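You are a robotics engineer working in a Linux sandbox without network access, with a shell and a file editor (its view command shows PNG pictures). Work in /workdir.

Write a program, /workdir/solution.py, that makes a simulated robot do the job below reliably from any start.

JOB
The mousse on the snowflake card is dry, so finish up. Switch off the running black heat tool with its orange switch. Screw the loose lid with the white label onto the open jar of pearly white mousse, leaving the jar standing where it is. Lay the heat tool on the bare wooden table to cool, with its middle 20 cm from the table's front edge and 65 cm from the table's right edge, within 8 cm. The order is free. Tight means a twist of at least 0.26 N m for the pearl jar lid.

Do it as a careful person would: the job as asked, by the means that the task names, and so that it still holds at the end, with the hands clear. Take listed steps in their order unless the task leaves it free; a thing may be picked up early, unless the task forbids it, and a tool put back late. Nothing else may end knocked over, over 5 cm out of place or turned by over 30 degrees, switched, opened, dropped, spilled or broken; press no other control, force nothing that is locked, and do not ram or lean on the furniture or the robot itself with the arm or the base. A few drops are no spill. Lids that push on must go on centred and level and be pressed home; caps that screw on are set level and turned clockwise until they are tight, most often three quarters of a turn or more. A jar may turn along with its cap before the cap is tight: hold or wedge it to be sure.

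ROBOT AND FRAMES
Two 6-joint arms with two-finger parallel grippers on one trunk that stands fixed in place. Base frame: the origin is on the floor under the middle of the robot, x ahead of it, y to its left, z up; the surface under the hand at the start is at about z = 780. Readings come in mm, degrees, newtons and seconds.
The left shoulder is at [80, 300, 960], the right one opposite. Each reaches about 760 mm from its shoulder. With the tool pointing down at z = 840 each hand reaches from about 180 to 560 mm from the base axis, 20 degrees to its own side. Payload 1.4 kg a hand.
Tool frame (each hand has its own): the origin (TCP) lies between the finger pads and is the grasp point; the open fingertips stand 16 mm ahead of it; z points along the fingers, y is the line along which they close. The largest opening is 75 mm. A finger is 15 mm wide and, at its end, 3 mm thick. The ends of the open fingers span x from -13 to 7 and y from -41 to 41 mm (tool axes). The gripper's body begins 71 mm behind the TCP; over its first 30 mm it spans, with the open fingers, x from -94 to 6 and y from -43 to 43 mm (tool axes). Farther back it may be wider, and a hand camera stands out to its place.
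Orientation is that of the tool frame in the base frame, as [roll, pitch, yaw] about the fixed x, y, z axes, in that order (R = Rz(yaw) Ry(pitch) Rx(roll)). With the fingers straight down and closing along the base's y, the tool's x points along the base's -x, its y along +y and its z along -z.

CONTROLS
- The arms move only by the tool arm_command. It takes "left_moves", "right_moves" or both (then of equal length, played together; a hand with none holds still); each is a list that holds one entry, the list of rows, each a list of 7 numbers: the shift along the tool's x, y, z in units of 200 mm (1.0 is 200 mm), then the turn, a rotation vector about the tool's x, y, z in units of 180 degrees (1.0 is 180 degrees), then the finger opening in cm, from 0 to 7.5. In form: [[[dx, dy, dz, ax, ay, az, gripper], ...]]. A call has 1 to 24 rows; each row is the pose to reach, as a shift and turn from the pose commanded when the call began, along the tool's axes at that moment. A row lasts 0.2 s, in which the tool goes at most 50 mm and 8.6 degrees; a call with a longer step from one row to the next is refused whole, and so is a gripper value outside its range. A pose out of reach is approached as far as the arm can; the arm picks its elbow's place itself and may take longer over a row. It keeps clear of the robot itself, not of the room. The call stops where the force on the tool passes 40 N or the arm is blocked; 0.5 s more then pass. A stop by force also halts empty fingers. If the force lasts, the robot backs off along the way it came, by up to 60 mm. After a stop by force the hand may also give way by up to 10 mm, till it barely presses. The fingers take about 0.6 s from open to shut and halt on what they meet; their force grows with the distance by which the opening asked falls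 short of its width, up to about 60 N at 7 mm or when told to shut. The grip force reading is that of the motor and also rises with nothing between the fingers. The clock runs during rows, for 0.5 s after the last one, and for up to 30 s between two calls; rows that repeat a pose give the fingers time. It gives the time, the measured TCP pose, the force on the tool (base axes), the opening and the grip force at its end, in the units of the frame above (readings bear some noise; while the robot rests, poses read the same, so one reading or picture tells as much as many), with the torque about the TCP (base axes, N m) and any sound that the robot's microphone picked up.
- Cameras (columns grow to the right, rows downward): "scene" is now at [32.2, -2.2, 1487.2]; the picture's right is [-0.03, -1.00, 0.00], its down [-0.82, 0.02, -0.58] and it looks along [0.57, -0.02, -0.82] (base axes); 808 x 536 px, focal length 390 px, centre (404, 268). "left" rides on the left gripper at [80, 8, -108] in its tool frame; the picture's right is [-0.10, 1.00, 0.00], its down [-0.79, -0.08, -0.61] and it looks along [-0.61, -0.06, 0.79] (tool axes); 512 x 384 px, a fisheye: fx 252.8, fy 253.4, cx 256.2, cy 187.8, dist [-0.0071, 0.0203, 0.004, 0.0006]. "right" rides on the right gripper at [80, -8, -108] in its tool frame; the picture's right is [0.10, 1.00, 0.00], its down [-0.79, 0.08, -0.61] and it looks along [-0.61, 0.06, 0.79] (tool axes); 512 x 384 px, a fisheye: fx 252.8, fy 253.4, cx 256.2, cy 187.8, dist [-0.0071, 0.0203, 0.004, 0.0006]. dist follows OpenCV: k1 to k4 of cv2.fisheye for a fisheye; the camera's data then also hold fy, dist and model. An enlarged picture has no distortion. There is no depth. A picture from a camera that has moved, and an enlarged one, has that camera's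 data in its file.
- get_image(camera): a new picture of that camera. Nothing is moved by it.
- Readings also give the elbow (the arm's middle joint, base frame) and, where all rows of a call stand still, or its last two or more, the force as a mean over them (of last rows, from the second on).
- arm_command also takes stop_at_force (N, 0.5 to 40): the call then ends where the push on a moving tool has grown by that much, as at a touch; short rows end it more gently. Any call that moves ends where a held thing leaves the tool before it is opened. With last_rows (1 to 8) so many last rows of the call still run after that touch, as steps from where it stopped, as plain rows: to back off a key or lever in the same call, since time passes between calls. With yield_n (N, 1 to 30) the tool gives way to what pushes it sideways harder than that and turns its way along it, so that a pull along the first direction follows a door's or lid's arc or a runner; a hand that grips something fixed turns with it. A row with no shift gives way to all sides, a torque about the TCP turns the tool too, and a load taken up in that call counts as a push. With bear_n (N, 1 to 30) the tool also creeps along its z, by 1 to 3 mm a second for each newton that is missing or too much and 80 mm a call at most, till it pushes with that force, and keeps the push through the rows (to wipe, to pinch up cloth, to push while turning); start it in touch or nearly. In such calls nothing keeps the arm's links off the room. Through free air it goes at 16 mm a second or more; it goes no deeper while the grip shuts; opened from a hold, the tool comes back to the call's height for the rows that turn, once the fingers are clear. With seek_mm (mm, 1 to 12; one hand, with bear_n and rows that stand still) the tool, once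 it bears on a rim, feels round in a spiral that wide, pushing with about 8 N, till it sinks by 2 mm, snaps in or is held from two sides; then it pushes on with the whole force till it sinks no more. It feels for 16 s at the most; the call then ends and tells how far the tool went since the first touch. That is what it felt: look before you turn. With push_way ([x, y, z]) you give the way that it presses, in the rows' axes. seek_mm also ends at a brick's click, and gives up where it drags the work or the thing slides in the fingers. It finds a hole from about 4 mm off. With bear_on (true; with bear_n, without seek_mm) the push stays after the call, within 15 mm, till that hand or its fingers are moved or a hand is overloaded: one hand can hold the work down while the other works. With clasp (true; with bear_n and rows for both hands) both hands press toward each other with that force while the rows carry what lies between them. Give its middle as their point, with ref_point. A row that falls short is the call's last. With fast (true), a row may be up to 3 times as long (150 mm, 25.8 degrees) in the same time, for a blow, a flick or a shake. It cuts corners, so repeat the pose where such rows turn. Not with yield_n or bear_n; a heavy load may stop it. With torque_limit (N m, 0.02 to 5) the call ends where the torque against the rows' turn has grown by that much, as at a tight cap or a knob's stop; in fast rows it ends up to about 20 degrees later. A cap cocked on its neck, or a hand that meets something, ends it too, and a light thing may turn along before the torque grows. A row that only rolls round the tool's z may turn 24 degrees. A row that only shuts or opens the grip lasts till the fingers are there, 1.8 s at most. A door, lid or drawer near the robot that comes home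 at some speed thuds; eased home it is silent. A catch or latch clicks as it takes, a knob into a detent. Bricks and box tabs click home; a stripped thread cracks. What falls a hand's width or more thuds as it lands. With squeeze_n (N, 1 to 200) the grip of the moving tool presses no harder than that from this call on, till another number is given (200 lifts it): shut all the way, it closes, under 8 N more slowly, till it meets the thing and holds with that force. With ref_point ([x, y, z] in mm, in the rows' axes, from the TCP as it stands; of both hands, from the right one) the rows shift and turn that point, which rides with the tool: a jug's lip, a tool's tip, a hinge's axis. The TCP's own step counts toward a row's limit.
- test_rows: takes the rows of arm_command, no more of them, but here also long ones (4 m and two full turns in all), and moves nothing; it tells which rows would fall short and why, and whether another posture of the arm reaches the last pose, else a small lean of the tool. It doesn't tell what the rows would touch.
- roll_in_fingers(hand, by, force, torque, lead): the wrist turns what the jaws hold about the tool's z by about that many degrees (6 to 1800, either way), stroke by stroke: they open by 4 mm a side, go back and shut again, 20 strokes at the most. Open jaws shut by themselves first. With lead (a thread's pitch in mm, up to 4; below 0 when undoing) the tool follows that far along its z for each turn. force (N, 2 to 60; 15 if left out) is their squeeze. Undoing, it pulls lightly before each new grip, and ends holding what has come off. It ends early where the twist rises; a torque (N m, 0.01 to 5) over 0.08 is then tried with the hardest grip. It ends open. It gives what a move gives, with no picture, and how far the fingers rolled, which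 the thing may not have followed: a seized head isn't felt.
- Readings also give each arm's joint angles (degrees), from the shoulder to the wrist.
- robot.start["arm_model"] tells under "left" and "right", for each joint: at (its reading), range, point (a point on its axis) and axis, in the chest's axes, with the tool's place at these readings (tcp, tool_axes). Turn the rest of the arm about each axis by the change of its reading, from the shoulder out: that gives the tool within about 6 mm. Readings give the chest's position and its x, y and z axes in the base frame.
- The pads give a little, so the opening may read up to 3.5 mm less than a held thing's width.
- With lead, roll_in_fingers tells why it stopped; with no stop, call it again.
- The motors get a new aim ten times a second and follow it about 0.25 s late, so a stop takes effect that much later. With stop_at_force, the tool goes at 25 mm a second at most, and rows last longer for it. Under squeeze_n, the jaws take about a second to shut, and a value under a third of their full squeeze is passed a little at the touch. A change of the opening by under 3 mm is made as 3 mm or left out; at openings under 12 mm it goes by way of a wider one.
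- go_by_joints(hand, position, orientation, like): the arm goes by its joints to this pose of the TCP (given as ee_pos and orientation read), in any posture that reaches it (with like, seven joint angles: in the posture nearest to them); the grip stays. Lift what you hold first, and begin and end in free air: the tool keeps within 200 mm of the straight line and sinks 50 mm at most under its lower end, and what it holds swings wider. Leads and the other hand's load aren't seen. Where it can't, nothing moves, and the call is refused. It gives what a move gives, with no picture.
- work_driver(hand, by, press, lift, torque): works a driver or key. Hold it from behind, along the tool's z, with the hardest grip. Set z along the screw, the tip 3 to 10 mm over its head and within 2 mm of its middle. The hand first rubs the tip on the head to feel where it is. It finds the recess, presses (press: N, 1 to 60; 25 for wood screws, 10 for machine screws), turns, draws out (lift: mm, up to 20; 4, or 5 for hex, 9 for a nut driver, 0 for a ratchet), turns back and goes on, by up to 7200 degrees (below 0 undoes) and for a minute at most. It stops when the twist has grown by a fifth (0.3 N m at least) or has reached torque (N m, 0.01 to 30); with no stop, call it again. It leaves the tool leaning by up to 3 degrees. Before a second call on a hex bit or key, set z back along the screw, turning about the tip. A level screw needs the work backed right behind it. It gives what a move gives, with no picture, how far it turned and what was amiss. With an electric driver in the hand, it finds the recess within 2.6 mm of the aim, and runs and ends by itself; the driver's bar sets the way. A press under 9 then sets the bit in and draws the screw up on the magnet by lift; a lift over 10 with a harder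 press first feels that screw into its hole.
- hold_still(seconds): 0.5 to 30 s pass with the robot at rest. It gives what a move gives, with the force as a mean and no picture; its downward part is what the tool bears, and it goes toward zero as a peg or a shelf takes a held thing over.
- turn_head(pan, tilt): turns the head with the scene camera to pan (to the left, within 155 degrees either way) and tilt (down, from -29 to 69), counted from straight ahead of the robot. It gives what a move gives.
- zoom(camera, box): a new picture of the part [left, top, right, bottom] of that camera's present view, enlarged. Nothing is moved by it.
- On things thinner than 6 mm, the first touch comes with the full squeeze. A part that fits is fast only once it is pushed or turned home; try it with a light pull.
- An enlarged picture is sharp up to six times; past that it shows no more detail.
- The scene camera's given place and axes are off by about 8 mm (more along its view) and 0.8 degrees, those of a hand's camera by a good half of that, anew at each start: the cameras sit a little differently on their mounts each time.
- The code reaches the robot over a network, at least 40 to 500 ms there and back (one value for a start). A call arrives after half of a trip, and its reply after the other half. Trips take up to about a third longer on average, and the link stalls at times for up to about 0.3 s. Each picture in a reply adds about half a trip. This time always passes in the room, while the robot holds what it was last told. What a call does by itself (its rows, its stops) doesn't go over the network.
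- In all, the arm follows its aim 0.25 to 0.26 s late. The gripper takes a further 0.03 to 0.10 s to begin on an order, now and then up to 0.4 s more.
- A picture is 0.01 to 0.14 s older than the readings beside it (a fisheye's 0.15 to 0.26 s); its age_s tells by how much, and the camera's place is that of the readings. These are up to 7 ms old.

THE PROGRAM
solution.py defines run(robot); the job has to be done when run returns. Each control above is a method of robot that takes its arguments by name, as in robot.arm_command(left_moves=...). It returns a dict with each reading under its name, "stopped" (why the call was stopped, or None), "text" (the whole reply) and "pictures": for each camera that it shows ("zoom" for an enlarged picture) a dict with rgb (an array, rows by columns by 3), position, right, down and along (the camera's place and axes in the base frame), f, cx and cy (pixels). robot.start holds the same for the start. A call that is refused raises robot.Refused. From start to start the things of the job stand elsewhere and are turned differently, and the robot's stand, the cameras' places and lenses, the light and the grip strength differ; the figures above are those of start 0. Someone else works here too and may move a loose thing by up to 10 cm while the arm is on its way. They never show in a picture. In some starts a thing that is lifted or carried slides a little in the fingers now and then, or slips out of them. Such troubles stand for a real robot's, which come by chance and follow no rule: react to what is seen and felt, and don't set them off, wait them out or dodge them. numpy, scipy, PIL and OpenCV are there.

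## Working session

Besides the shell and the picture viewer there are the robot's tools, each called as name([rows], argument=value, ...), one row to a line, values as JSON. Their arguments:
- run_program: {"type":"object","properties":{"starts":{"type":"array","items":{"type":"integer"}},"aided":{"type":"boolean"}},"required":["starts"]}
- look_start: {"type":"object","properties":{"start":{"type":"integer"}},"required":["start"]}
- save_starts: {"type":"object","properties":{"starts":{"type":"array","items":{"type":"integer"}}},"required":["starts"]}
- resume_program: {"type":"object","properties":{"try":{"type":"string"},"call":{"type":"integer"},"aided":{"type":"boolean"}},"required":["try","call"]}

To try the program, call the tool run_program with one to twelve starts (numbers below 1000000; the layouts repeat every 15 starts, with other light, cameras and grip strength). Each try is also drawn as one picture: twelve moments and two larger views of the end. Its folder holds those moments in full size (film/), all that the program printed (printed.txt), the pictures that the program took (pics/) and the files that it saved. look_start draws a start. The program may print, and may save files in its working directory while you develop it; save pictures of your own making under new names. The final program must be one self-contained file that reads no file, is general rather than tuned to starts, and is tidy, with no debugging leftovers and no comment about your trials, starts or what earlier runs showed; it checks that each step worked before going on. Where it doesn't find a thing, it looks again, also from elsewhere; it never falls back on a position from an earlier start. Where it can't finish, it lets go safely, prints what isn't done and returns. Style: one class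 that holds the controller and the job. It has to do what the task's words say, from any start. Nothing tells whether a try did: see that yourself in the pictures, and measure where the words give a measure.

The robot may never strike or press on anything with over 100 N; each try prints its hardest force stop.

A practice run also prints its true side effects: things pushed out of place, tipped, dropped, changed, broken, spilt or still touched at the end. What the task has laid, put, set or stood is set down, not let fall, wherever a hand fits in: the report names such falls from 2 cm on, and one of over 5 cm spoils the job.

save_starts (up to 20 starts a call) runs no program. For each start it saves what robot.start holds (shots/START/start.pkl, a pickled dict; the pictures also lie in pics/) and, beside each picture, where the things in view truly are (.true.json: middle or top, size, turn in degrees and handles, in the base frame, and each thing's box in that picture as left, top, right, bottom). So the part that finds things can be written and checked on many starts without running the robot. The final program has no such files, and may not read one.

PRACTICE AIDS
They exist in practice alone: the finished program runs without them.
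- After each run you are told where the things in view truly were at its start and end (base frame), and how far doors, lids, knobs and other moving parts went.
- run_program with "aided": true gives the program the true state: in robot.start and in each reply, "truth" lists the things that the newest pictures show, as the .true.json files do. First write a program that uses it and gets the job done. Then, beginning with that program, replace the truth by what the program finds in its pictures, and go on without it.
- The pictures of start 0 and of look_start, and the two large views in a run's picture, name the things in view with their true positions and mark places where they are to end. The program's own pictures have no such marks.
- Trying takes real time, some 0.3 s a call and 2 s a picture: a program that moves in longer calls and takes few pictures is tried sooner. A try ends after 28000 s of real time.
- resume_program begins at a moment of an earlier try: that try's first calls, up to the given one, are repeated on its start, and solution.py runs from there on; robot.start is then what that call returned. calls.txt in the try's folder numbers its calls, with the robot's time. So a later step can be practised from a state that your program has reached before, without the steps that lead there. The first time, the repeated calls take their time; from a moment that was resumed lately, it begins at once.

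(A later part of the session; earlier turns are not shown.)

```bash
cd /workdir && cat src/03_tool.py src/04_scene.py src/10_arm.py
```

```text
class HeatTool(NamedTuple):
    """The heat tool as seen: centre and axes (x to the nozzle, z to the rocker) of its orange ring."""
    centre: np.ndarray
    frame: np.ndarray
    rocker_angle: float
    running: bool

    def at(self, point):
        return self.centre + point @ self.frame.T


def heat_tool_candidates(pic):
    """Places in a wide picture where something orange lies on something black, the likeliest first."""
    xs, ys, height = np.arange(200.0, 900, 2), np.arange(-600.0, 600, 2), TABLE_Z + 2 * TOOL_RADIUS + 8
    flat = flat_view(pic, height * Z, X, Y, xs, ys)
    red, green, blue = np.moveaxis(np.log(flat + 10), -1, 0)
    colour = gaussian_filter(np.minimum(red - green, 2 * (green - blue)).clip(0, 0.7), 2.5)
    round_about = gaussian_filter(np.log(flat.max(2) + 10), 9)
    return peaks(colour * (np.percentile(round_about, 90) - round_about).clip(0, 1.0), xs, ys, height, 4)


def orange_outlines(pic):
    """The outlines of the orange patches of a picture, in pixels."""
    rgb = gaussian_filter(pic["rgb"].astype(np.float32), (0.8, 0.8, 0))
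    red, green, blue = np.moveaxis(np.log(rgb + 10), -1, 0)
    strength = (rgb[..., 0] - rgb[..., 2]) * ((red - green > 0.26) & (red - blue > 0.48))
    mask = strength > np.maximum(0.5 * cv2.dilate(strength, np.ones((7, 7))), 12)
    mask = cv2.resize(mask.astype(np.float32), None, fx=2, fy=2) > 0.45
    outlines = cv2.findContours(mask.astype(np.uint8), cv2.RETR_EXTERNAL, cv2.CHAIN_APPROX_NONE)[0]
    return [(line[::len(line) // 200 + 1, 0] + 0.5) / 2 for line in outlines if cv2.contourArea(line) > 200]


def distances_to_lines(points, starts, ends):
    step, offset = ends - starts, points[:, None] - starts
    along = ((offset * step).sum(2) / ((step ** 2).sum(1) + 1e-9)).clip(0, 1)
    return np.linalg.norm(offset - along[..., None] * step, axis=2).min(1)


def fit_heat_tool(pic, ring, rocker, centre, yaw, doubt):
    """Fit the heat tool to the outlines of its ring and rocker; the height of centre is known within doubt."""
    eye, angles = np.asarray(pic["position"], float), np.radians(np.arange(-180, 181, 6))
    spokes = np.stack([0 * angles, np.sin(angles), np.cos(angles)], 1)
    scale = np.linalg.norm(eye - centre) / pic["f"]

    def pose(x):
        return x[:3], turn(Z, x[3]) @ turn(Y, x[4]) @ turn(X, x[5])

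    def misfit(x, soft):
        (c, R), tipped = pose(x), turn(Y, x[6])
        facing = (spokes[:-1] + spokes[1:]) @ R.T @ (eye - c) > 2 * RING_RADIUS - 16
        edges = np.array([project(pic, c + (RING_RADIUS * spokes + s * RING_WIDTH / 2 * X) @ R.T) for s in (1, -1)])
        top = ROCKER * [[1, 1, 1], [1, -1, 1], [-1, -1, 1], [-1, 1, 1]] @ tipped.T
        box = project(pic, c + (PIVOT + np.vstack([top, top - np.outer(top[:, 2] - 1, tipped @ Z)])) @ R.T)
        hull = box[cv2.convexHull(box.astype(np.float32), returnPoints=False)[:, 0]]
        off = np.r_[distances_to_lines(ring, np.vstack(edges[:, :-1][:, facing]), np.vstack(edges[:, 1:][:, facing])),
                    distances_to_lines(rocker, hull, np.roll(hull, 1, 0))] * scale
        priors = (c[2] - centre[2]) / doubt, x[4] / 2, x[5] / 10, x[6] / ROCKER_ON - 0.5
        return np.r_[np.sqrt(np.log1p((off / soft) ** 2)), priors]

    x = np.r_[centre, yaw, 0, 0, ROCKER_ON / 2]
    for soft in (6.0, 1.5, 0.5):
        x = least_squares(misfit, x, args=(soft,), max_nfev=30).x
    close = misfit(x, 0.9)[:-4] < 0.83
    if min(close[:len(ring)].mean(), close[len(ring):].mean()) < 0.55:
        return None
    return HeatTool(*pose(x), x[6], lamp_lit(pic, *pose(x)))


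def find_heat_tool(pic, height, doubt):
    """The heat tool, whose axis is expected at this height within doubt; or None."""
    outlines = orange_outlines(pic)
    shapes = [on_plane(pic, outline, (height + PIVOT[2] + 2) * Z) for outline in outlines]
    sizes = [sorted(cv2.minAreaRect(shape[:, :2].astype(np.float32))[1]) for shape in shapes]
    for i, k in itertools.permutations(range(len(outlines)), 2):
        middle = shapes[i].mean(0)
        gaps = np.linalg.norm(shapes[k] - middle, axis=1)
        if 8 < sizes[i][0] < 28 and 14 < sizes[i][1] < 60 and sizes[k][1] > 28 and 7 < gaps.min() < 42:
            ahead = unit(middle - shapes[k][gaps < gaps.min() + 3].mean(0))
            centre = middle - PIVOT[0] * ahead - (PIVOT[2] + 2) * Z
            found = fit_heat_tool(pic, outlines[k], outlines[i], centre, heading(ahead), doubt)
            if found is not None:
                return found
    return None


def lamp_lit(pic, centre, frame):
    """Whether the heat tool's pilot lamp shines."""
    grid = np.arange(-4, 4.1, 0.25)
    flat = gaussian_filter(flat_view(pic, centre + frame @ LAMP, frame[:, 0], frame[:, 1], grid, grid)[..., 1], 3)
    return flat.max() > 170


def peaks(score, xs, ys, height, count):
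    """The places of the highest separate peaks of a map."""
    places = []
    for _ in range(count):
        i, k = np.unravel_index(score.argmax(), score.shape)
        places.append(np.array([xs[i], ys[k], height]))
        score = np.where(np.hypot(xs[:, None] - xs[i], ys - ys[k]) < 55, -np.inf, score)
    return places


def disc_candidates(pic, height, measure, inner, outer):
    """Places in a wide picture where measure is higher within inner than all round at outer, the likeliest first."""
    xs, ys = np.arange(130.0, 720, 2), np.arange(-500.0, 500, 2)
    image = measure(np.log(flat_view(pic, height * Z, X, Y, xs, ys) + 10))
    i, k = np.mgrid[-25:26, -25:26] * 2.0
    r, sector = np.hypot(i, k), np.floor(np.arctan2(k, i) / np.pi * 4) % 8

    def mean_over(area):
        return cv2.filter2D(image, -1, (area / area.sum()).astype(np.float32))

    steps = [mean_over((sector == n) & (r < inner)) - mean_over((sector == n) & (np.abs(r - outer) < 3))
             for n in range(8)]
    return peaks(np.sort(steps, 0)[:5].mean(0), xs, ys, height, 4)


def find_table_corner(pic):
    """The table's front right corner and the table's axes (away from the robot, to the left, up), or None."""
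    step, found = 4.0, []
    us, vs = np.arange(0.0, 1150, step), np.arange(-1250.0, 0, step)
    for yaw in range(-15, 16):
        axes = turn(Z, yaw)
        flat = np.log(flat_view(pic, TABLE_Z * Z, axes[:, 0], axes[:, 1], us, vs) + 10)
        off = flat - np.median(flat[(us > 280) & (us < 420)][:, vs > -220], axis=(0, 1))
        wood = np.exp(-(off[..., 1].clip(None, 0) / 0.35) ** 2 - ((off[..., 0] - off[..., 2]) / 0.16) ** 2)
        front = gaussian_filter1d(wood, 1.5, axis=0, order=1).clip(0)[:, vs > -750].mean(1) * (us < 400)
        right = gaussian_filter1d(wood, 1.5, axis=1, order=1).clip(0)[us > us[front.argmax()]].mean(0) * (vs < -450)
        corner = axes @ [us[front.argmax()], vs[right.argmax()], TABLE_Z]
        found.append((front.max() + right.max(), min(front.max(), right.max()), corner, axes))
    _, weakest, corner, axes = max(found, key=lambda entry: entry[0])
    return (corner, axes) if weakest > 0.025 else None


def clearance_map(pic, middle, ignored):
    """A function that tells how far points near middle lie from anything but bare wood and thin cord.

    What hides the table within a tool's radius of the ignored points doesn't count.
    """
    step = 2.0
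    grid = np.arange(-360, 361, step)

    def cells(points):
        return ((points - middle)[..., 1::-1] - grid[0]) / step

    flat = np.log(gaussian_filter(flat_view(pic, middle, X, Y, grid, grid), (1, 1, 0)) + 10)
    warmth, near = flat[..., 0] - flat[..., 2], np.abs(grid) < 120
    taken = (warmth < np.percentile(warmth[near][:, near], 70) - 0.2).astype(np.uint8)
    hidden = np.zeros_like(taken)
    cv2.polylines(hidden, [cells(on_plane(pic, project(pic, ignored), middle)).astype(np.int32)], False, 1,
                  int(2 * (TOOL_RADIUS + 10) / step))
    taken = taken[tuple(distance_transform_edt(hidden, return_distances=False, return_indices=True))]
    taken = cv2.morphologyEx(taken, cv2.MORPH_OPEN, cv2.getStructuringElement(cv2.MORPH_ELLIPSE, (9, 9)))
    room = distance_transform_edt(1 - taken) * step
    return lambda points: sample(room, cells(points) + 0.5)


class CraftJob:
    def __init__(self, robot):
        self.robot = robot
        self.state = dict(robot.start)
        self.views = dict(robot.start["pictures"])
        self.chain = {hand: self.read_chain(hand) for hand in ("left", "right")}
        self.slack = {hand: np.zeros(6) for hand in self.chain}
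        self.grip = {hand: OPEN for hand in self.chain}
        self.aim = {hand: self.joints(hand) for hand in self.chain}
        self.mounts = {hand: self.read_mount(hand) for hand in self.chain}
        self.calibrated = set()
        self.goal = self.room = self.jar = None
        self.seated, self.torques, self.twist = False, [], 0.0

    # ---------------------------------------------------------------- kinematics

    def read_chain(self, hand):
        model, chest = self.state["arm_model"][hand], np.array(self.state["chest position"])
        chain = {key: np.array(model[key], float)[JOINTS] for key in ("at", "range", "point", "axis")}
        chain.update(point=chain["point"] + chest, axis=unit(chain["axis"]), tcp=np.array(model["tcp"]) + chest,
                     tool=Rotation.from_matrix(np.array(model["tool_axes"]).T).as_matrix())
        return chain

    def read_mount(self, hand):
        (p, R), pic = self.pose(hand), self.views[hand]
        return (pic["position"] - p) @ R, R.T @ camera_axes(pic)

    def forward(self, hand, q):
        """Tool pose and Jacobian at these joint angles."""
        chain, R, t, axes, points = self.chain[hand], np.eye(3), np.zeros(3), [], []
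        for axis, point, angle in zip(chain["axis"], chain["point"], np.radians(q - chain["at"])):
            axes.append(R @ axis)
            points.append(R @ point + t)
            step = cv2.Rodrigues(axis * angle)[0]
            t, R = t + R @ (point - step @ point), R @ step
        p = R @ chain["tcp"] + t
        return p, R @ chain["tool"], np.vstack([np.cross(axes, p - np.array(points)).T, 200 * np.array(axes).T])

    def inverse(self, hand, p, R, q):
        """Joint angles near q for this pose, and by how much they miss it."""
        for _ in range(40):
            p_now, R_now, J = self.forward(hand, q)
            error = np.r_[p - p_now, 200 * np.radians(rotvec(R @ R_now.T))]
            if np.linalg.norm(error) < 0.01:
                break
            step = np.degrees(np.linalg.solve(J.T @ J + 4 * np.eye(6), J.T @ error))
            q = q + step / max(1.0, np.abs(step).max() / 15)
        return q, np.linalg.norm(error)

    def reaches(self, hand, p, R, elbow=28.0):
        chain = self.chain[hand]
        q, miss = self.inverse(hand, p, R, chain["at"])
        inside = np.all((q > chain["range"][:, 0] + 4) & (q < chain["range"][:, 1] - 4))
        return miss < 0.5 and inside and q[2] > elbow

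    def pose(self, hand):
        return (np.array(self.state[hand + "_ee_pos"], float),
                Rotation.from_euler("xyz", self.state[hand + "_orientation"], degrees=True).as_matrix())

    def joints(self, hand):
        return self.inverse(hand, *self.pose(hand), np.array(self.state[hand + "_joint angles"])[JOINTS])[0]

    def width(self, hand):
        return self.state[hand + "_grip_width"]

    def force(self, hand):
        return np.array(self.state.get(hand + "_mean force", self.state[hand + "_wrist_force"]), float)

    def azimuth(self, hand, point):
        """The heading of a point from the axis round which the arm swings."""
        return heading(point - self.chain[hand]["point"][0])

    # ---------------------------------------------------------------- motion

    def take(self, reply):
        self.state = {**{key: value for key, value in self.state.items() if "mean force" not in key}, **reply}
        return reply

    def moves(self, hand, steps):
        """The rows of a call. Each step is a shift in mm and a turn in degrees, in the tool's axes."""
        return {hand + "_moves": [[[*(np.asarray(shift) / 200).tolist(), *(np.asarray(angle) / 180).tolist(),
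                                    float(self.grip[hand])] for shift, angle in steps]]}

    def send(self, hand, steps, **options):
        return self.take(self.robot.arm_command(**self.moves(hand, steps), **options))

    def steps(self, hand, start, aims):
        p0, R0, _ = self.forward(hand, start)
        return [((p - p0) @ R0, rotvec(R0.T @ R)) for p, R, _ in (self.forward(hand, aim) for aim in aims)]

    def allows(self, hand, aims):
        """Whether the robot would take these aims; it refuses those that lie too near its own body."""
        moves = self.moves(hand, self.steps(hand, self.aim[hand], aims))
        return "fall short" not in self.robot.test_rows(**moves)["text"]

    def steer(self, hand, start, aims, rest):
        """Send the joints' aims on from start through aims, in steps that a row can take; a stop is a mishap."""
        path = [start]
        for aim in aims + aims[-1:] * rest:
            shift, angle = np.linalg.norm(self.steps(hand, path[-1], [aim])[0], axis=1)
            path += list(np.linspace(path[-1], aim, int(max(shift / 40, angle / 7.7)) + 2)[1:])
        for first in range(0, len(path) - 1, 24):
            start, *part = path[first:first + 25]
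            stopped = self.send(hand, self.steps(hand, start, part))["stopped"]
            self.aim[hand] = self.joints(hand) if stopped else part[-1]
            self.slack[hand] = np.clip(self.aim[hand] - self.joints(hand), -DEAD_BAND, DEAD_BAND)
            if stopped:
                raise Mishap(f"the {hand} hand was stopped: {stopped}")

    def follow(self, hand, poses):
        """Lead the tool through poses, aiming each joint ahead by its dead band."""
        for first in range(0, len(poses), 22):
            q, slack, aims = self.joints(hand), self.slack[hand], []
            start = q + slack
            for p, R in poses[first:first + 22]:
                ahead = self.inverse(hand, p, R, q)[0]
                q, slack = ahead, np.clip(slack + 12 * (ahead - q), -DEAD_BAND, DEAD_BAND)
                aims.append(q + slack)
            self.steer(hand, start, aims, 1)

    def strained(self, hand, q, force, torque):
        """The aims by which the soft joints, standing at q, make the tool exert a force and a torque (N mm)."""
        return q + np.degrees(self.forward(hand, q)[2].T @ np.r_[force, torque / 200] / 1000 / STIFFNESS)

    def bear(self, hand, poses, forces, point):
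        """Lead the tool through poses while a point of it exerts these forces."""
        q, aims = self.joints(hand), []
        for (p, R), force in zip(poses, forces):
            q = self.inverse(hand, p, R, q)[0]
            aims.append(self.strained(hand, q, force, np.cross(R @ point, force)))
        if not self.allows(hand, aims):
            raise Cramped(f"the {hand} arm has no room to push")
        self.steer(hand, self.aim[hand], aims, 3)

    def relax(self, hand):
        """End a push by drawing the joints' aims back to where the joints are."""
        q = self.joints(hand)
        if np.any(np.abs(self.aim[hand] - q) > DEAD_BAND + 1.0):
            self.steer(hand, self.aim[hand], list(np.linspace(self.aim[hand], q, 5)[1:]), 3)

    def move(self, hand, p, R=None, pace=25.0):
        """Go straight to a pose, at most pace mm a row."""
        p0, R0 = self.pose(hand)
        angle = np.zeros(3) if R is None else rotvec(R @ R0.T)
        count = int(max(np.linalg.norm(p - p0) / pace, np.linalg.norm(angle) / 6.0)) + 1
        shares = np.arange(1, count + 1) / count
        self.follow(hand, [(p0 + s * (p - p0), turn(angle, s) @ R0) for s in shares])

    def settle(self, hand, p, R, within=1.0, pace=25.0):
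        """Go to a pose and correct till the readings agree with it."""
        for _ in range(4):
            self.move(hand, p, R, pace)
            p_now, R_now = self.pose(hand)
            if np.linalg.norm(p - p_now) < within and np.linalg.norm(rotvec(R @ R_now.T)) < max(within, 0.7):
                break

    def set_grip(self, hand, opening, **options):
        self.grip[hand] = opening
        self.send(hand, [(np.zeros(3), np.zeros(3))] * 2, **options)
        return self.width(hand)

    # ---------------------------------------------------------------- pictures

    def view(self, camera):
        """The data of a camera as it now stands."""
        if camera == "scene":
            return self.views[camera]
        (p, R), (place, axes) = self.pose(camera), self.mounts[camera]
        right, down, along = (R @ axes).T
        return {**self.views[camera], "position": p + R @ place, "right": right, "down": down, "along": along}

    def turn_head(self, pan, tilt):
        self.take(self.robot.turn_head(pan=float(pan), tilt=float(tilt)))
        return self.survey()

    def survey(self):
        self.views["scene"] = self.robot.get_image(camera="scene")["pictures"]["scene"]
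        return self.views["scene"]

    def zoom(self, camera, point, radius):
        """An enlarged picture of what lies within radius of a point."""
        view = self.view(camera)
        rows, columns = view["rgb"].shape[:2]
        half = min(view["f"] * np.arctan(radius / np.linalg.norm(point - view["position"])), rows / 2 - 1)
        u, v = np.clip(project(view, point), half, [columns - half, rows - half])
        box = [int(round(edge)) for edge in (u - half, v - half, u + half, v + half)]
        return self.robot.zoom(camera=camera, box=box)["pictures"]["zoom"]
```

```bash
cd /workdir && cat src/20_cal.py src/30_tool.py
```

```text
    def close_up(self, camera, point, radius):
        """An enlarged picture, with the camera's place corrected."""
        return {**self.zoom(camera, point, radius), "position": self.view(camera)["position"]}

    def calibrate(self, hand):
        """Correct the place of a hand's camera by where it sees the fingertips."""
        for spot in ([270, 330, 880], [250, 240, 870], [300, 380, 870], [330, 270, 890]):
            if hand in self.calibrated:
                return
            self.move(hand, on_side(hand, spot), pointing(0))
            p, R = self.pose(hand)
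            pic = self.close_up(hand, p + R @ TIP, 62)
            tips = [find_fingertip(pic, p, R, finger, self.width(hand)) for finger in (1, -1)]
            if tips[0] is not None and tips[1] is not None:
                place, axes = self.mounts[hand]
                corrected = TIP - self.width(hand) / (tips[0][1] - tips[1][1]) * (np.mean(tips, 0) - place)
                if np.linalg.norm(corrected - place) < 20 and abs(tips[0][0] - tips[1][0]) < 2.5:
                    self.mounts[hand] = corrected, axes
                    self.calibrated.add(hand)

    def wide_views(self):
        """Wide pictures of the table, one after the other: from the head, then from the hands."""
        for pan in (0, -25, 25):
            yield "scene", self.turn_head(pan, 55)
        for hand in ("right", "left"):
            self.move(hand, on_side(hand, [380, 170, 1000]), pointing(-25 if hand == "left" else 25, 15))
            yield hand, self.robot.get_image(camera=hand)["pictures"][hand]
            self.park(hand)

    def spot(self, name, candidates, radius, recognise):
        """Enlarge the candidates of one wide view after the other till the thing is recognised."""
        for camera, pic in self.wide_views():
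            for place in candidates(pic):
                found = recognise(self.close_up(camera, place, radius), place)
                if found is not None:
                    return found
        raise Unfinished(f"{name} is not to be seen")

    def park(self, hand):
        """Raise a hand and draw it back to its own side, out of the head camera's way."""
        p, R = self.pose(hand)
        parked = on_side(hand, PARKED)
        if np.linalg.norm(p - parked) > 15:
            if p[2] < 880:
                self.move(hand, p - R[:, 2] * min((885 - p[2]) / -R[2, 2], 110), R, pace=15)
            self.move(hand, parked, pointing(0))

    def set_down(self, hand):
        """Lower the hand till what it holds rests on something, and ease off."""
        lags = []
        p, R = self.pose(hand)
        while len(lags) < (2 if p[2] < TABLE_Z + 42 else 4) and p[2] > TABLE_Z:
            self.move(hand, p - 6 * Z, R, pace=2.5)
            lag = 6 - (p[2] - self.pose(hand)[0][2])
            lags = lags + [lag] if lag > 3.5 else []
            p, R = self.pose(hand)
        self.send(hand, [(0.8 * sum(lags) * R[2], np.zeros(3))] * 2)

    def holds(self, hand):
        return self.grip[hand] == 0 and self.width(hand) > 30

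    def let_go(self, hand):
        """Set down whatever a hand holds, open it and park it."""
        self.relax(hand)
        if self.holds(hand):
            self.set_down(hand)
        if self.grip[hand] != OPEN:
            self.set_grip(hand, OPEN)
        self.park(hand)

    # ---------------------------------------------------------------- the heat tool

    def spot_heat_tool(self):
        return self.spot("the heat tool", heat_tool_candidates, 75,
                         lambda pic, _: find_heat_tool(pic, TABLE_Z + TOOL_RADIUS + 3, 4))

    def handy_yaw(self, point, direction):
        """The heading of a line, taken the way round that suits the right arm at this point."""
        azimuth = self.azimuth("right", point)
        return azimuth + (heading(direction) - azimuth + 90) % 180 - 90

    def waist_pose(self, tool, away):
        """The right hand's pose that straddles the heat tool, leaning as far as reach demands."""
        target = tool.at(WAIST)
        for lean in range(34, 52, 2):
            R = pointing(self.handy_yaw(target, tool.frame[:, 0]), lean)
            if self.reaches("right", target, R, 46):
                return target + away * unit(Z - R[:, 2]), R
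        raise Unfinished("the heat tool is out of reach")

    def rocker_pose(self, tool, away):
        """The right hand's pose that has one fingertip flat on each end of the rocker."""
        R = tilting(Z, tool.frame[:, 2]) @ pointing(self.handy_yaw(tool.centre, tool.frame[:, 1]))
        R = turn(tool.frame[:, 1], -2.0 * np.sign(tool.rocker_angle)) @ R
        p = tool.at(ROCKER_TOP + away * Z) - R @ FINGER_END
        if not self.reaches("right", p, R):
            raise Unfinished("the switch is out of reach")
        return p, R

    def look_at_heat_tool(self, tool):
        for radius in (55, 130):
            found = find_heat_tool(self.close_up("right", tool.at(PIVOT / 2), radius), tool.centre[2], 20)
            if found is not None:
                return found
        raise Mishap("the hand's camera doesn't show the heat tool")

    def home_in(self, tool, pose, distances):
        """Come nearer to a pose at the heat tool by steps, following the tool with the hand's camera."""
        for away in distances:
            for _ in range(3):
                self.settle("right", *pose(tool, away), within=away / 12)
                before, tool = tool, self.look_at_heat_tool(tool)
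                if np.linalg.norm(tool.centre - before.centre) < away / 4:
                    break
        return tool

    def level_rocker(self, tool, push):
        """Press the rocker into its middle position; the second fingertip keeps it from going beyond."""
        self.settle("right", *self.rocker_pose(tool, 6), within=1.0, pace=5)
        p, R = self.rocker_pose(tool, 1.5)
        way = -tool.frame @ turn(Y, 6.0 * np.sign(tool.rocker_angle)) @ Z
        self.bear("right", [(p, R)] * 2, np.outer([1.0, 2.0], way), FINGER_END)
        self.bear("right", [(p, R)] * 5, np.outer(np.linspace(2, push, 6)[1:], way), FINGER_END)
        self.bear("right", [(p, R)] * 5, np.outer(np.linspace(push, 0, 6)[1:], way), FINGER_END)
        self.move("right", *self.rocker_pose(tool, 22), pace=8)

    def switch_off(self):
        """One go at switching the heat tool off; True if it is seen to be off."""
        tool = self.spot_heat_tool()
        if not tool.running:
            return True
        self.calibrate("right")
        self.move("right", *self.rocker_pose(tool, 80))
        self.set_grip("right", 1.4)
        tool = self.home_in(tool, self.rocker_pose, (50,))
        for push in (12, 16, 21, 26, 32):
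            tool = self.home_in(tool, self.rocker_pose, (22,))
            if not tool.running:
                break
            self.level_rocker(tool, push)
        self.let_go("right")
        return False

    def find_goal(self):
        """The place on the table where the heat tool's middle belongs."""
        for pan, tilt in ((-45, 48), (-60, 42), (-30, 55)):
            found = find_table_corner(self.turn_head(pan, tilt))
            if found is not None:
                return found[0] + found[1] @ GOAL_FROM_CORNER
        raise Unfinished("the table's edges are not to be seen")

    def choose_bed(self, frame, R):
        """The place near the goal, and the turn of the heat tool, that leave the most bare wood round it."""
        beds = []
        for angle in range(-90, 91, 6):
            turned = turn(Z, angle)
            if all(self.reaches("right", self.goal + turned @ frame @ (WAIST - TOOL_MIDDLE) + height * Z, turned @ R)
                   for height in (20, 90)):
                for shift in itertools.product(range(-24, 25, 8), range(-24, 25, 8), (0,)):
                    gaps = self.room(self.goal + shift + (TOOL_PARTS - TOOL_MIDDLE) @ (turned @ frame).T) - TOOL_GIRTHS
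                    cost = np.sum((65 - gaps).clip(0) ** 2) + np.sum(np.square(shift)) + 2 * abs(angle)
                    beds.append((cost, self.goal + shift, angle))
        if not beds:
            raise Unfinished("the heat tool's place is out of reach")
        return min(beds, key=lambda bed: bed[0])[1:]

    def carry_heat_tool(self, spotted):
        """Take the heat tool by its waist, raise its nozzle off the card first, carry it low and set it down."""
        self.move("right", *self.waist_pose(spotted, 120))
        tool = self.home_in(spotted, self.waist_pose, (85, 45))
        p, R = self.waist_pose(tool, 0)
        middle = tool.at(TOOL_MIDDLE)
        bed, angle = self.choose_bed(tool.frame, R)
        unmoved = np.linalg.norm(tool.centre - spotted.centre) < 35
        shift = (bed - (spotted.at(TOOL_MIDDLE) if unmoved else middle)) * [1, 1, 0]
        self.settle("right", p, R, within=2.5, pace=8)
        if abs(self.set_grip("right", 0, squeeze_n=SQUEEZE) - 2 * TOOL_RADIUS) > 6:
            raise Mishap("the fingers missed the heat tool")
        (p, R), heel = self.pose("right"), tool.at(HEEL)

        def carried(share, pitch, lift):
            raised, turned = turn(tool.frame[:, 1], -pitch), turn(Z, share * angle)
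            return (middle + share * shift + lift * Z + turned @ (heel + raised @ (p - heel) - middle),
                    turned @ raised @ R)

        self.bear("right", [carried(0, pitch, 0) for pitch in (1, 2.5, 4, 5.5)],
                  np.outer([0.4, 0.7, 1, 1], TOOL_WEIGHT * Z), (middle - p) @ R)
        self.settle("right", *carried(0, 6, 16), within=5, pace=4)
        shares = np.linspace(0, 1, int(max(np.linalg.norm(shift) / 12, abs(angle) / 3)) + 2)[1:]
        self.follow("right", [carried(share, 6, 16) for share in shares])
        self.move("right", *carried(1, 1.5, 6), pace=4)
        self.let_go("right")

    def lay_heat_tool(self):
        """One go at laying the heat tool in its place; True if it is seen to lie there."""
        if self.goal is None:
            self.goal = self.find_goal()
        tool = self.spot_heat_tool()
        if np.linalg.norm((tool.at(TOOL_MIDDLE) - self.goal)[:2]) < 48 and self.room is not None:
            if np.all(self.room(tool.at(TOOL_PARTS)) > TOOL_GIRTHS):
                return True
        self.room = clearance_map(self.turn_head(-15, 58), self.goal, tool.at(TOOL_PARTS[:-1]))
        self.calibrate("right")
        self.carry_heat_tool(tool)
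        return False
```

```bash
cd /workdir && cat src/40_lid.py src/50_job.py; cat dev/dbg.py dev/e10.py dev/e17.py dev/lib.py dev/mk.sh dev/ed.py
```

```text
    # ---------------------------------------------------------------- the lid

    def spot_lid(self):
        height = TABLE_Z + (JAR_HEIGHT + 5 if self.seated else LID_HEIGHT)

        def recognise(pic, place):
            lid = find_label(pic, place, least=0.6)
            return None if lid is None else Lid(on_plane(pic, project(pic, lid.top), place), Z)

        return self.spot("the lid", lambda pic: disc_candidates(pic, height, whiteness, 26, 33), 75, recognise)

    def spot_jar(self, lid):
        def candidates(pic):
            places = disc_candidates(pic, TABLE_Z + JAR_HEIGHT, greyness, 28, 46)
            return [place for place in places if np.linalg.norm(place - lid.top) > 50]

        def recognise(pic, place):
            rim = find_rim(pic, place)
            return None if rim is None else on_plane(pic, project(pic, rim), place)

        return self.spot("the open jar", candidates, 75, recognise)

    def lies_on_jar(self, lid):
        return self.jar is not None and np.linalg.norm((lid.top - self.jar)[:2]) < 55

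    @staticmethod
    def lid_pose(lid, grasp, beyond, above):
        """The hand's pose whose pads stand so far beyond and above the middle of the lid's label.

        A grasp is the hand's yaw and lean.
        """
        level = tilting(Z, lid.up)
        R = level @ pointing(*grasp)
        return lid.top + level @ turn(Z, grasp[0]) @ [beyond, 0, above] - R @ PAD, R

    def reaches_lid(self, hand, lid, grasp, elbow):
        return all(self.reaches(hand, *self.lid_pose(lid, grasp, *where), elbow) for where in ((0, -5), (22, 35)))

    def choose_grasp(self, lid):
        """The hand that carries the lid and its grasp: the fingers clear of the jar, the elbow well bent."""
        fingers = np.array([[beyond, side, 0] for beyond in (-8, 20, 46) for side in (-42, 42)])
        grasps = []
        for hand, angle, lean in itertools.product(self.chain, range(-90, 91, 15), (LID_LEAN, 18, 26)):
            if all(self.reaches_lid(hand, Lid(top, Z), (self.azimuth(hand, top) + angle, lean), 42)
                   for top in (lid.top, self.jar)):
                yaw = self.azimuth(hand, lid.top) + angle
                gap = np.linalg.norm((lid.top + fingers @ turn(Z, yaw).T - self.jar)[:, :2], axis=1).min()
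                crowding = 0 if self.lies_on_jar(lid) else max(JAR_RADIUS + 25 - gap, 0) ** 2
                stretch = np.linalg.norm((self.jar + lid.top) / 2 - self.chain[hand]["point"][0])
                grasps.append((crowding + stretch + abs(angle) + 10 * lean, hand, (yaw, lean)))
        if not grasps:
            raise Unfinished("no hand reaches both the lid and the jar")
        return min(grasps)[1:]

    def in_hand(self, hand, lid):
        """A lid in the tool's frame."""
        p, R = self.pose(hand)
        return Lid((lid.top - p) @ R, lid.up @ R)

    def in_base(self, hand, held):
        p, R = self.pose(hand)
        return Lid(p + R @ held.top, R @ held.up)

    def look_at_lid(self, hand, lid):
        for radius in (58, 190):
            found = find_label(self.close_up(hand, lid.top, radius), *lid)
            if found is not None:
                return found
        raise Mishap("the hand's camera doesn't show the lid")

    def grasp_lid(self, hand, lid, grasp):
        """The lid is barely narrower than the open fingers: go down past its middle, slide back to it and shut.

        Gives the lid as it lay, and as it is held.
        """
        for above, within in ((22, 3.0), (-4.5, 1.5)):
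            for _ in range(3):
                self.settle(hand, *self.lid_pose(lid, grasp, 22, above), within=within, pace=10)
                before, lid = lid, self.look_at_lid(hand, lid)
                shift = np.linalg.norm(lid.top - before.top)
                if shift > 8 * within:
                    raise Mishap("the lid has moved")
                if shift < 1.5 * within:
                    break
        self.settle(hand, *self.lid_pose(lid, grasp, 0, -4.5), within=1.5, pace=4)
        if abs(self.set_grip(hand, 0, squeeze_n=SQUEEZE) - 2 * LID_RADIUS + 1.5) > 3:
            raise Mishap("the fingers missed the lid")
        return lid, self.in_hand(hand, self.look_at_lid(hand, lid))

    def release_lid(self, hand, held):
        """Open the fingers, slide them off the lid and raise them; gives where the lid is left."""
        lid, (p, R) = self.in_base(hand, held), self.pose(hand)
        away = unit(np.cross(R[:, 1], lid.up))
        self.set_grip(hand, OPEN)
        self.move(hand, p + 16 * away + 4 * lid.up, R, pace=5)
        self.move(hand, p + 22 * away + 30 * lid.up, R, pace=10)
        return lid

    def look_at_mouth(self, hand, held, level, offset):
        """Find the held lid and the jar's mouth in one picture.

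        Gives how the lid is held, and its underside's offset from the mouth, which is expected as given.
        """
        lid, frame = self.in_base(hand, held), tilting(Z, level)
        rim = lid.top - frame @ (offset + LID_HEIGHT * Z)
        pic = self.close_up(hand, (lid.top + rim) / 2, 48 + np.linalg.norm(lid.top - rim) / 2)
        lid, rim = find_label(pic, *lid), find_rim(pic, rim, level)
        if lid is None or rim is None:
            raise Mishap("the hand's camera doesn't show the lid and the jar")
        return self.in_hand(hand, lid), (lid.top - rim) @ frame - LID_HEIGHT * Z

    @staticmethod
    def carrying(held, level, grasp, seat, beyond, above, tilt=HOOK_TILT):
        """The hand's pose that holds the lid so far beyond and above its seat, with its near edge low by tilt."""
        R = pointing(*grasp)
        R = turn(R[:, 1], -tilt) @ tilting(R @ held.up, level) @ R
        return seat + turn(Z, grasp[0]) @ [beyond, 0, above] - R @ held.top, R

    def find_seat(self, hand, held, level, grasp, seat):
        """Look from over the jar for the seat: the middle of the label when the lid lies on the jar's rim.

        Gives how the lid is held and the seat, both anew.
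        """
        for _ in range(4):
            self.settle(hand, *self.carrying(held, level, grasp, seat, 20, 58), within=4, pace=12)
            held, offset = self.look_at_mouth(hand, held, level, self.in_base(hand, held).top - seat)
            before, seat = seat, self.in_base(hand, held).top - offset
            if np.linalg.norm(seat - before) < 6:
                break
        return held, seat

    def press_lid(self, hand, held, level, angle, pushes):
        """Turn the lid clockwise from where it is while bearing down on it; gives the torque against the turn."""
        lid = self.in_base(hand, held)
        R = tilting(lid.up, level) @ self.pose(hand)[1]
        turns = [(a / 360 * THREAD_PITCH, turn(level, -a) @ R) for a in np.linspace(0, angle, len(pushes) + 1)[1:]]
        self.bear(hand, [(lid.top - sunk * level - turned @ held.top, turned) for sunk, turned in turns],
                  -np.outer(pushes, level), held.top)
        return np.array(self.state[hand + "_torque"]) @ level

    def hook_lid(self, hand, held, level, grasp, seat, sweep):
        """Feel for the rim short of the seat with the lid's near edge low, move on, level the lid and lower it.

        The low edge meets the jar's neck and centres it in the lid. True if the lid has sunk over the neck.
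        """
        def pose(*where):
            return self.carrying(held, level, grasp, seat, *where)

        def height():
            print("   hook", (self.in_base(hand, held).top - seat) @ turn(Z, grasp[0]))
            return (self.in_base(hand, held).top - seat)[2]

        short = -sweep - 6
        self.move(hand, *pose(short, 24), pace=12)
        self.settle(hand, *pose(short, 11), within=1.5, pace=5)
        self.move(hand, *pose(short, -5), pace=3)
        self.bear(hand, [pose(short, height())], [-3 * level], held.top)
        rim = height()
        self.relax(hand)
        if -9 < rim < 1.5:
            self.follow(hand, [pose(beyond, rim + 1) for beyond in np.linspace(short, sweep, 9)[1:]])
            height()
            self.follow(hand, [pose(sweep + 2 * s, rim + 1 - 7 * s, HOOK_TILT * (1 - s)) for s in np.arange(1, 7) / 6])
            self.press_lid(hand, held, level, 0, [4, 8])
            if rim - 10 < height() < rim - 1.5:
                return True
            self.relax(hand)
        self.move(hand, self.pose(hand)[0] + 22 * Z, pace=8)
        return False

    def set_lid_on(self, lid):
        """Carry the lid low to the jar and start it on the thread; where that fails, take it back."""
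        hand, grasp = self.choose_grasp(lid)
        self.calibrate(hand)
        self.move(hand, *self.lid_pose(lid, grasp, 22, 70))
        lid, held = self.grasp_lid(hand, self.look_at_lid(hand, lid), grasp)
        start, R = self.pose(hand)
        swung = self.azimuth(hand, self.jar) - self.azimuth(hand, lid.top)
        level = turn(Z, swung) @ lid.up if angle_between(lid.up, Z) < 7 and not self.lies_on_jar(lid) else Z
        seat, grasp = self.jar + LID_HEIGHT * Z, (grasp[0] + swung, grasp[1])
        over_start = np.r_[start[:2], seat[2] + 22], R
        self.settle(hand, *over_start, within=5, pace=8)
        try:
            for sweep in (5, 9, 12):
                held, seat = self.find_seat(hand, held, level, grasp, seat)
                print("   seat", seat, "table", seat[2] - lid.top[2] - 30)
                if self.hook_lid(hand, held, level, grasp, seat, sweep):
                    break
            else:
                raise Mishap("the lid doesn't go over the jar's neck")
        except Mishap:
            if self.holds(hand):
                self.relax(hand)
                self.move(hand, np.r_[self.pose(hand)[0][:2], over_start[0][2]], pace=8)
                self.move(hand, *over_start, pace=12)
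            raise
        self.seated, self.torques, self.twist = True, [], 0.0
        for angle, pushes in ((20, [14] * 4), (0, [9, 4, 0])):
            self.press_lid(hand, held, level, angle, pushes)
        self.release_lid(hand, held)
        self.park(hand)

    def stroke_yaws(self, hand, lid):
        """The longest run of yaws, in the order of turning, at which a hand can take the lid and bear down on it."""
        azimuth, runs = self.azimuth(hand, lid.top), [[]]
        nearer = Lid(lid.top - 12 * X, lid.up)

        def aim(yaw, above, push):
            q = self.inverse(hand, *self.lid_pose(nearer, (yaw, LID_LEAN), 0, above), self.chain[hand]["at"])[0]
            return self.strained(hand, q, -push * lid.up, np.zeros(3))

        for yaw in azimuth + np.arange(105, -106, -15):
            path = [aim(azimuth, 20, 0)] + [aim(yaw, -12, push) for push in np.linspace(0, LID_PUSH + 5, 5)]
            if self.reaches_lid(hand, lid, (yaw, LID_LEAN), 20) and self.allows(hand, path):
                runs[-1].append(yaw)
            else:
                runs.append([])
        return max(runs, key=len)

    def swing(self, hand, lid, yaw):
        """Turn the open hand above the lid, the way round that its last joint allows."""
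        azimuth = self.azimuth(hand, lid.top)
        start = azimuth + (heading(-self.pose(hand)[1][:, 0]) - azimuth + 180) % 360 - 180
        poses = [self.lid_pose(lid, (a, LID_LEAN), 22, 28) for a in np.linspace(start, yaw, int(abs(yaw - start) / 7) + 2)]
        self.move(hand, *poses[0])
        self.follow(hand, poses[1:])

    def turn_lid(self, hand, held):
        """One stroke. The push keeps the jar from turning along. The twist is the torque beyond that of running."""
        push, tightened = LID_PUSH + 3, 0
        self.press_lid(hand, held, self.in_base(hand, held).up, 0, np.linspace(8, LID_PUSH - 3, 5))
        level = self.in_base(hand, held).up
        while self.twist < TWIST and tightened < 25:
            (p, R), angle = self.pose(hand), 15 if self.twist < SEAT_TWIST else 5
            if not self.reaches(hand, p, turn(level, -angle) @ R, 20):
                break
            try:
                self.torques.append(self.press_lid(hand, held, level, angle, [push] * 3))
            except Cramped:
                break
            push = min(push + 0.7 * (LID_PUSH - self.force(hand) @ level), LID_PUSH + 10)
            self.twist = max(self.twist, self.torques[-1] - np.median(self.torques[:10]))
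            tightened += angle if angle == 5 else 0
        self.press_lid(hand, held, level, -8 * self.twist, np.linspace(push, 0, 6)[1:])

    def screw_lid(self, lid):
        """Turn the lid stroke by stroke till it is tight, with the hand that has the most room for it."""
        def room(side):
            return min(len(self.stroke_yaws(side, lid)), 8) - np.linalg.norm(lid.top - self.chain[side]["point"][0]) / 40

        hand = max(self.chain, key=room)
        self.calibrate(hand)
        self.move(hand, *self.lid_pose(lid, (self.azimuth(hand, lid.top), LID_LEAN), 22, 50))
        for _ in range(12):
            lid = self.look_at_lid(hand, lid)
            yaws = self.stroke_yaws(hand, lid)
            print("   yaws", hand, np.round(yaws[:1]), len(yaws))
            if not yaws:
                raise Unfinished("no hand has room to turn the lid")
            self.swing(hand, lid, yaws[0])
            held = self.grasp_lid(hand, lid, (yaws[0], LID_LEAN))[1]
            self.turn_lid(hand, held)
            lid = self.release_lid(hand, held)
            if self.twist > TIGHT or len(self.torques) > 45:
                break
        self.seated = self.twist > SEAT_TWIST
        self.swing(hand, lid, self.azimuth(hand, lid.top))
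        self.park(hand)

    def close_jar(self):
        """One go at closing the jar; True if the lid was felt to be tight and is seen on the jar."""
        lid = self.spot_lid()
        if self.seated and self.twist > TIGHT:
            return True
        if self.seated:
            self.jar = np.r_[lid.top[:2], TABLE_Z + JAR_HEIGHT]
            self.screw_lid(lid)
        else:
            if not self.lies_on_jar(lid):
                self.jar = self.spot_jar(lid)
            self.set_lid_on(lid)
        return False

    # ---------------------------------------------------------------- the job

    def clear_hands(self):
        for hand in self.chain:
            for _ in range(3):
                try:
                    self.let_go(hand)
                    break
                except (Mishap, self.robot.Refused) as trouble:
                    print(f"While clearing the {hand} hand: {trouble}")

    def attempt(self, step):
        """Repeat a step till it is seen to be done; False if that can't be reached."""
        for _ in range(8):
            try:
                if step():
                    return True
            except (Mishap, Unfinished, self.robot.Refused) as trouble:
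                print(f"Trouble: {trouble}")
                self.clear_hands()
                if isinstance(trouble, Unfinished):
                    break
        return False

    def run(self):
        """The switch is within easy reach only once the tool is laid. A second round checks that all still holds."""
        steps = {"laying the heat tool in its place": self.lay_heat_tool,
                 "switching the heat tool off": self.switch_off,
                 "screwing the lid on tight": self.close_jar}
        self.clear_hands()
        for _ in range(2):
            undone = [name for name, step in steps.items() if not self.attempt(step)]
        print("Not done: " + "; ".join(undone) if undone else "The job is done.")

import pickle
np.set_printoptions(precision=1, suppress=True, linewidth=200)
class Dev(CraftJob):
    def __init__(s, robot):
        pics = robot.start.setdefault('pictures', {})
        for c in ('scene', 'left', 'right'):
            if c not in pics: pics[c] = robot.get_image(camera=c)['pictures'][c]
        s.truth = {}; s.data = []; super().__init__(robot); s.note(robot.start); s.verbose = False; s.loud = True
    def note(s, rep):
        t = rep.get('truth')
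        if t:
            for x in (t['things'] if isinstance(t, dict) else t): s.truth[x['name']] = x
    def take(s, rep):
        s.note(rep); return super().take(rep)
    def T(s, n): return np.array(s.truth[n]['centre'], float)
    def tr(s, *names):
        out = []
        for n in names:
            t = s.truth.get(n)
            if t: out.append(f"{n.split()[-1]} {[int(v) for v in t['centre']]} {t.get('yaw', t.get('now'))} {t.get('tilt', '')}")
        return ' '.join(out)
    def show(s, h, tag='', *names):
        l = s.state
        print(tag, h[0], 't', l['clock'], s.pose(h)[0], 'F', s.force(h), 'T', np.round(np.array(l[h+'_torque'])*100), 'w', l[h+'_grip_width'], s.tr(*names), l['stopped'] or '')
    def keep(s, tag, pic, **kw):
        s.data.append(dict(tag=tag, pic=pic, poses={h: s.pose(h) for h in s.chain}, width={h: s.width(h) for h in s.chain}, truth=dict(s.truth), **kw)); return pic
    def close_up(s, camera, point, radius):
        import sys
        return s.keep(sys._getframe(1).f_code.co_name, super().close_up(camera, point, radius), point=point, camera=camera)
    def turn_head(s, pan, tilt):
        return s.keep(f'head{pan}', super().turn_head(pan, tilt))
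    def set_grip(s, hand, *a, **k):
        w = super().set_grip(hand, *a, **k)
        if s.loud: s.show(hand, 'grip', *(('heat tool', 'wire stand') if s.jar is None else ('pearl jar lid', 'pearl mousse jar')))
        return w
    def steer(s, hand, *a, **k):
        import sys
        try: super().steer(hand, *a, **k)
        finally:
            f = sys._getframe(1); names = []
            while f and f.f_code.co_name != 'run': names.append(f.f_code.co_name); f = f.f_back
            if s.verbose and s.verbose(names):
                s.show(hand, '/'.join(n for n in names[::-1] if n not in ('follow', 'move'))[-24:], *(('heat tool', 'heat tool switch', 'wire stand') if s.jar is None else ('pearl jar lid', 'pearl mousse jar')))
    def dump(s): pickle.dump(s.data, open('data.pkl', 'wb'))
    def look_at_lid(s, hand, lid):
        t = super().look_at_lid(hand, lid)
        if s.loud: print('    lid', t.top, np.degrees(t.up[:2]), 'rel', s.in_hand(hand, t).top)
        return t
    def look_at_mouth(s, hand, *a):
        h, m = super().look_at_mouth(hand, *a)
        if s.loud: print('    offset', m, 'true', s.T('pearl jar lid') - s.T('pearl mousse jar') - [0, 0, 21.75] if s.truth else '', 'held', h.top, np.degrees(h.up[:2]))
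        return h, m
    def look_at_heat_tool(s, tool):
        t = super().look_at_heat_tool(tool); p, R = s.pose('right')
        if s.loud: print('    tool', t.centre, Rotation.from_matrix(t.frame).as_euler('ZYX', degrees=True), round(t.rocker_angle, 1), t.running, 'end', (p + R @ FINGER_END - t.centre) @ t.frame); return t
    def press_lid(s, hand, held, level, angle, pushes):
        t = super().press_lid(hand, held, level, angle, pushes)
        if s.loud: s.show(hand, f'p{angle:.0f} {t:.2f} up {np.degrees(s.in_base(hand, held).up[:2])}', 'pearl jar lid', 'pearl mousse jar')
        return t
    def in_base(s, hand, held):
        import sys
        f = sys._getframe(1)
        if f.f_code.co_name == 'height' and s.truth and s.state['clock'] != getattr(s, 'last', 0):
            s.last = s.state['clock']; a = unit(np.cross(s.pose(hand)[1][:, 1], Z)); F = np.c_[a, np.cross(Z, a), Z]
            print('      true', (s.T('pearl jar lid') - s.T('pearl mousse jar') - [0, 0, 21.75]) @ F, 'tilts', s.truth['pearl jar lid'].get('tilt'), s.truth['pearl mousse jar'].get('tilt'), 'jar', s.T('pearl mousse jar')[:2], 'F', s.force(hand) @ F, end='')
        return super().in_base(hand, held)
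    def choose_grasp(s, lid):
        g = super().choose_grasp(lid); print('   grasp', g[0], np.array(g[1])); return g
def run(robot):
    j = Dev(robot); j.verbose = lambda n: 'relax' in n or 'level_rocker' in n or ('carry_heat_tool' in n and 'home_in' not in n and 'park' not in n and 'set_down' not in n)
    import contextlib, io
    out = io.StringIO()
    try:
        with contextlib.redirect_stdout(out): j.run()
    finally:
        open('log.txt', 'w').write(out.getvalue()); j.dump()
        print('\n'.join(l for l in out.getvalue().splitlines() if l.startswith(('Trouble', 'While', 'Not', 'The', '   sunk', '   grasp'))), round(j.twist, 2))
def run(robot):
    j = Dev(robot); j.verbose = lambda n: False
    import contextlib, io
    out = io.StringIO()
    try:
        with contextlib.redirect_stdout(out):
            j.clear_hands(); j.attempt(lambda: j.close_jar() or j.seated)
    finally:
        open('log.txt', 'w').write(out.getvalue()); j.dump()
        print('\n'.join(l for l in out.getvalue().splitlines() if l.startswith(('Trouble', 'While', 'Not', 'The', '   grasp'))), j.seated)
import glob,pickle,sys
exec(''.join(open(f).read() for f in sorted(glob.glob('/workdir/src/[0-8]*.py'))))
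np.set_printoptions(precision=2,suppress=True,linewidth=200)
sys.path.insert(0,'/workdir/dev')
from mont import mont
def data(run): return pickle.load(open(f'/workdir/runs/{run}/data.pkl','rb'))
def bgr(pic): return np.ascontiguousarray(pic['rgb'][:,:,::-1])
#!/bin/bash
cd /workdir; cat src/[0-8]*.py dev/dbg.py "$@" > solution.py; python3 -m py_compile solution.py
def sub(f, a, b):
    s=open(f).read(); assert s.count(a)==1,(f,a,s.count(a)); open(f,'w').write(s.replace(a,b))
def between(f, a, b, new):
    s=open(f).read(); i=s.index(a); k=s.index(b,i) if b else len(s); open(f,'w').write(s[:i]+new+s[k:])
```

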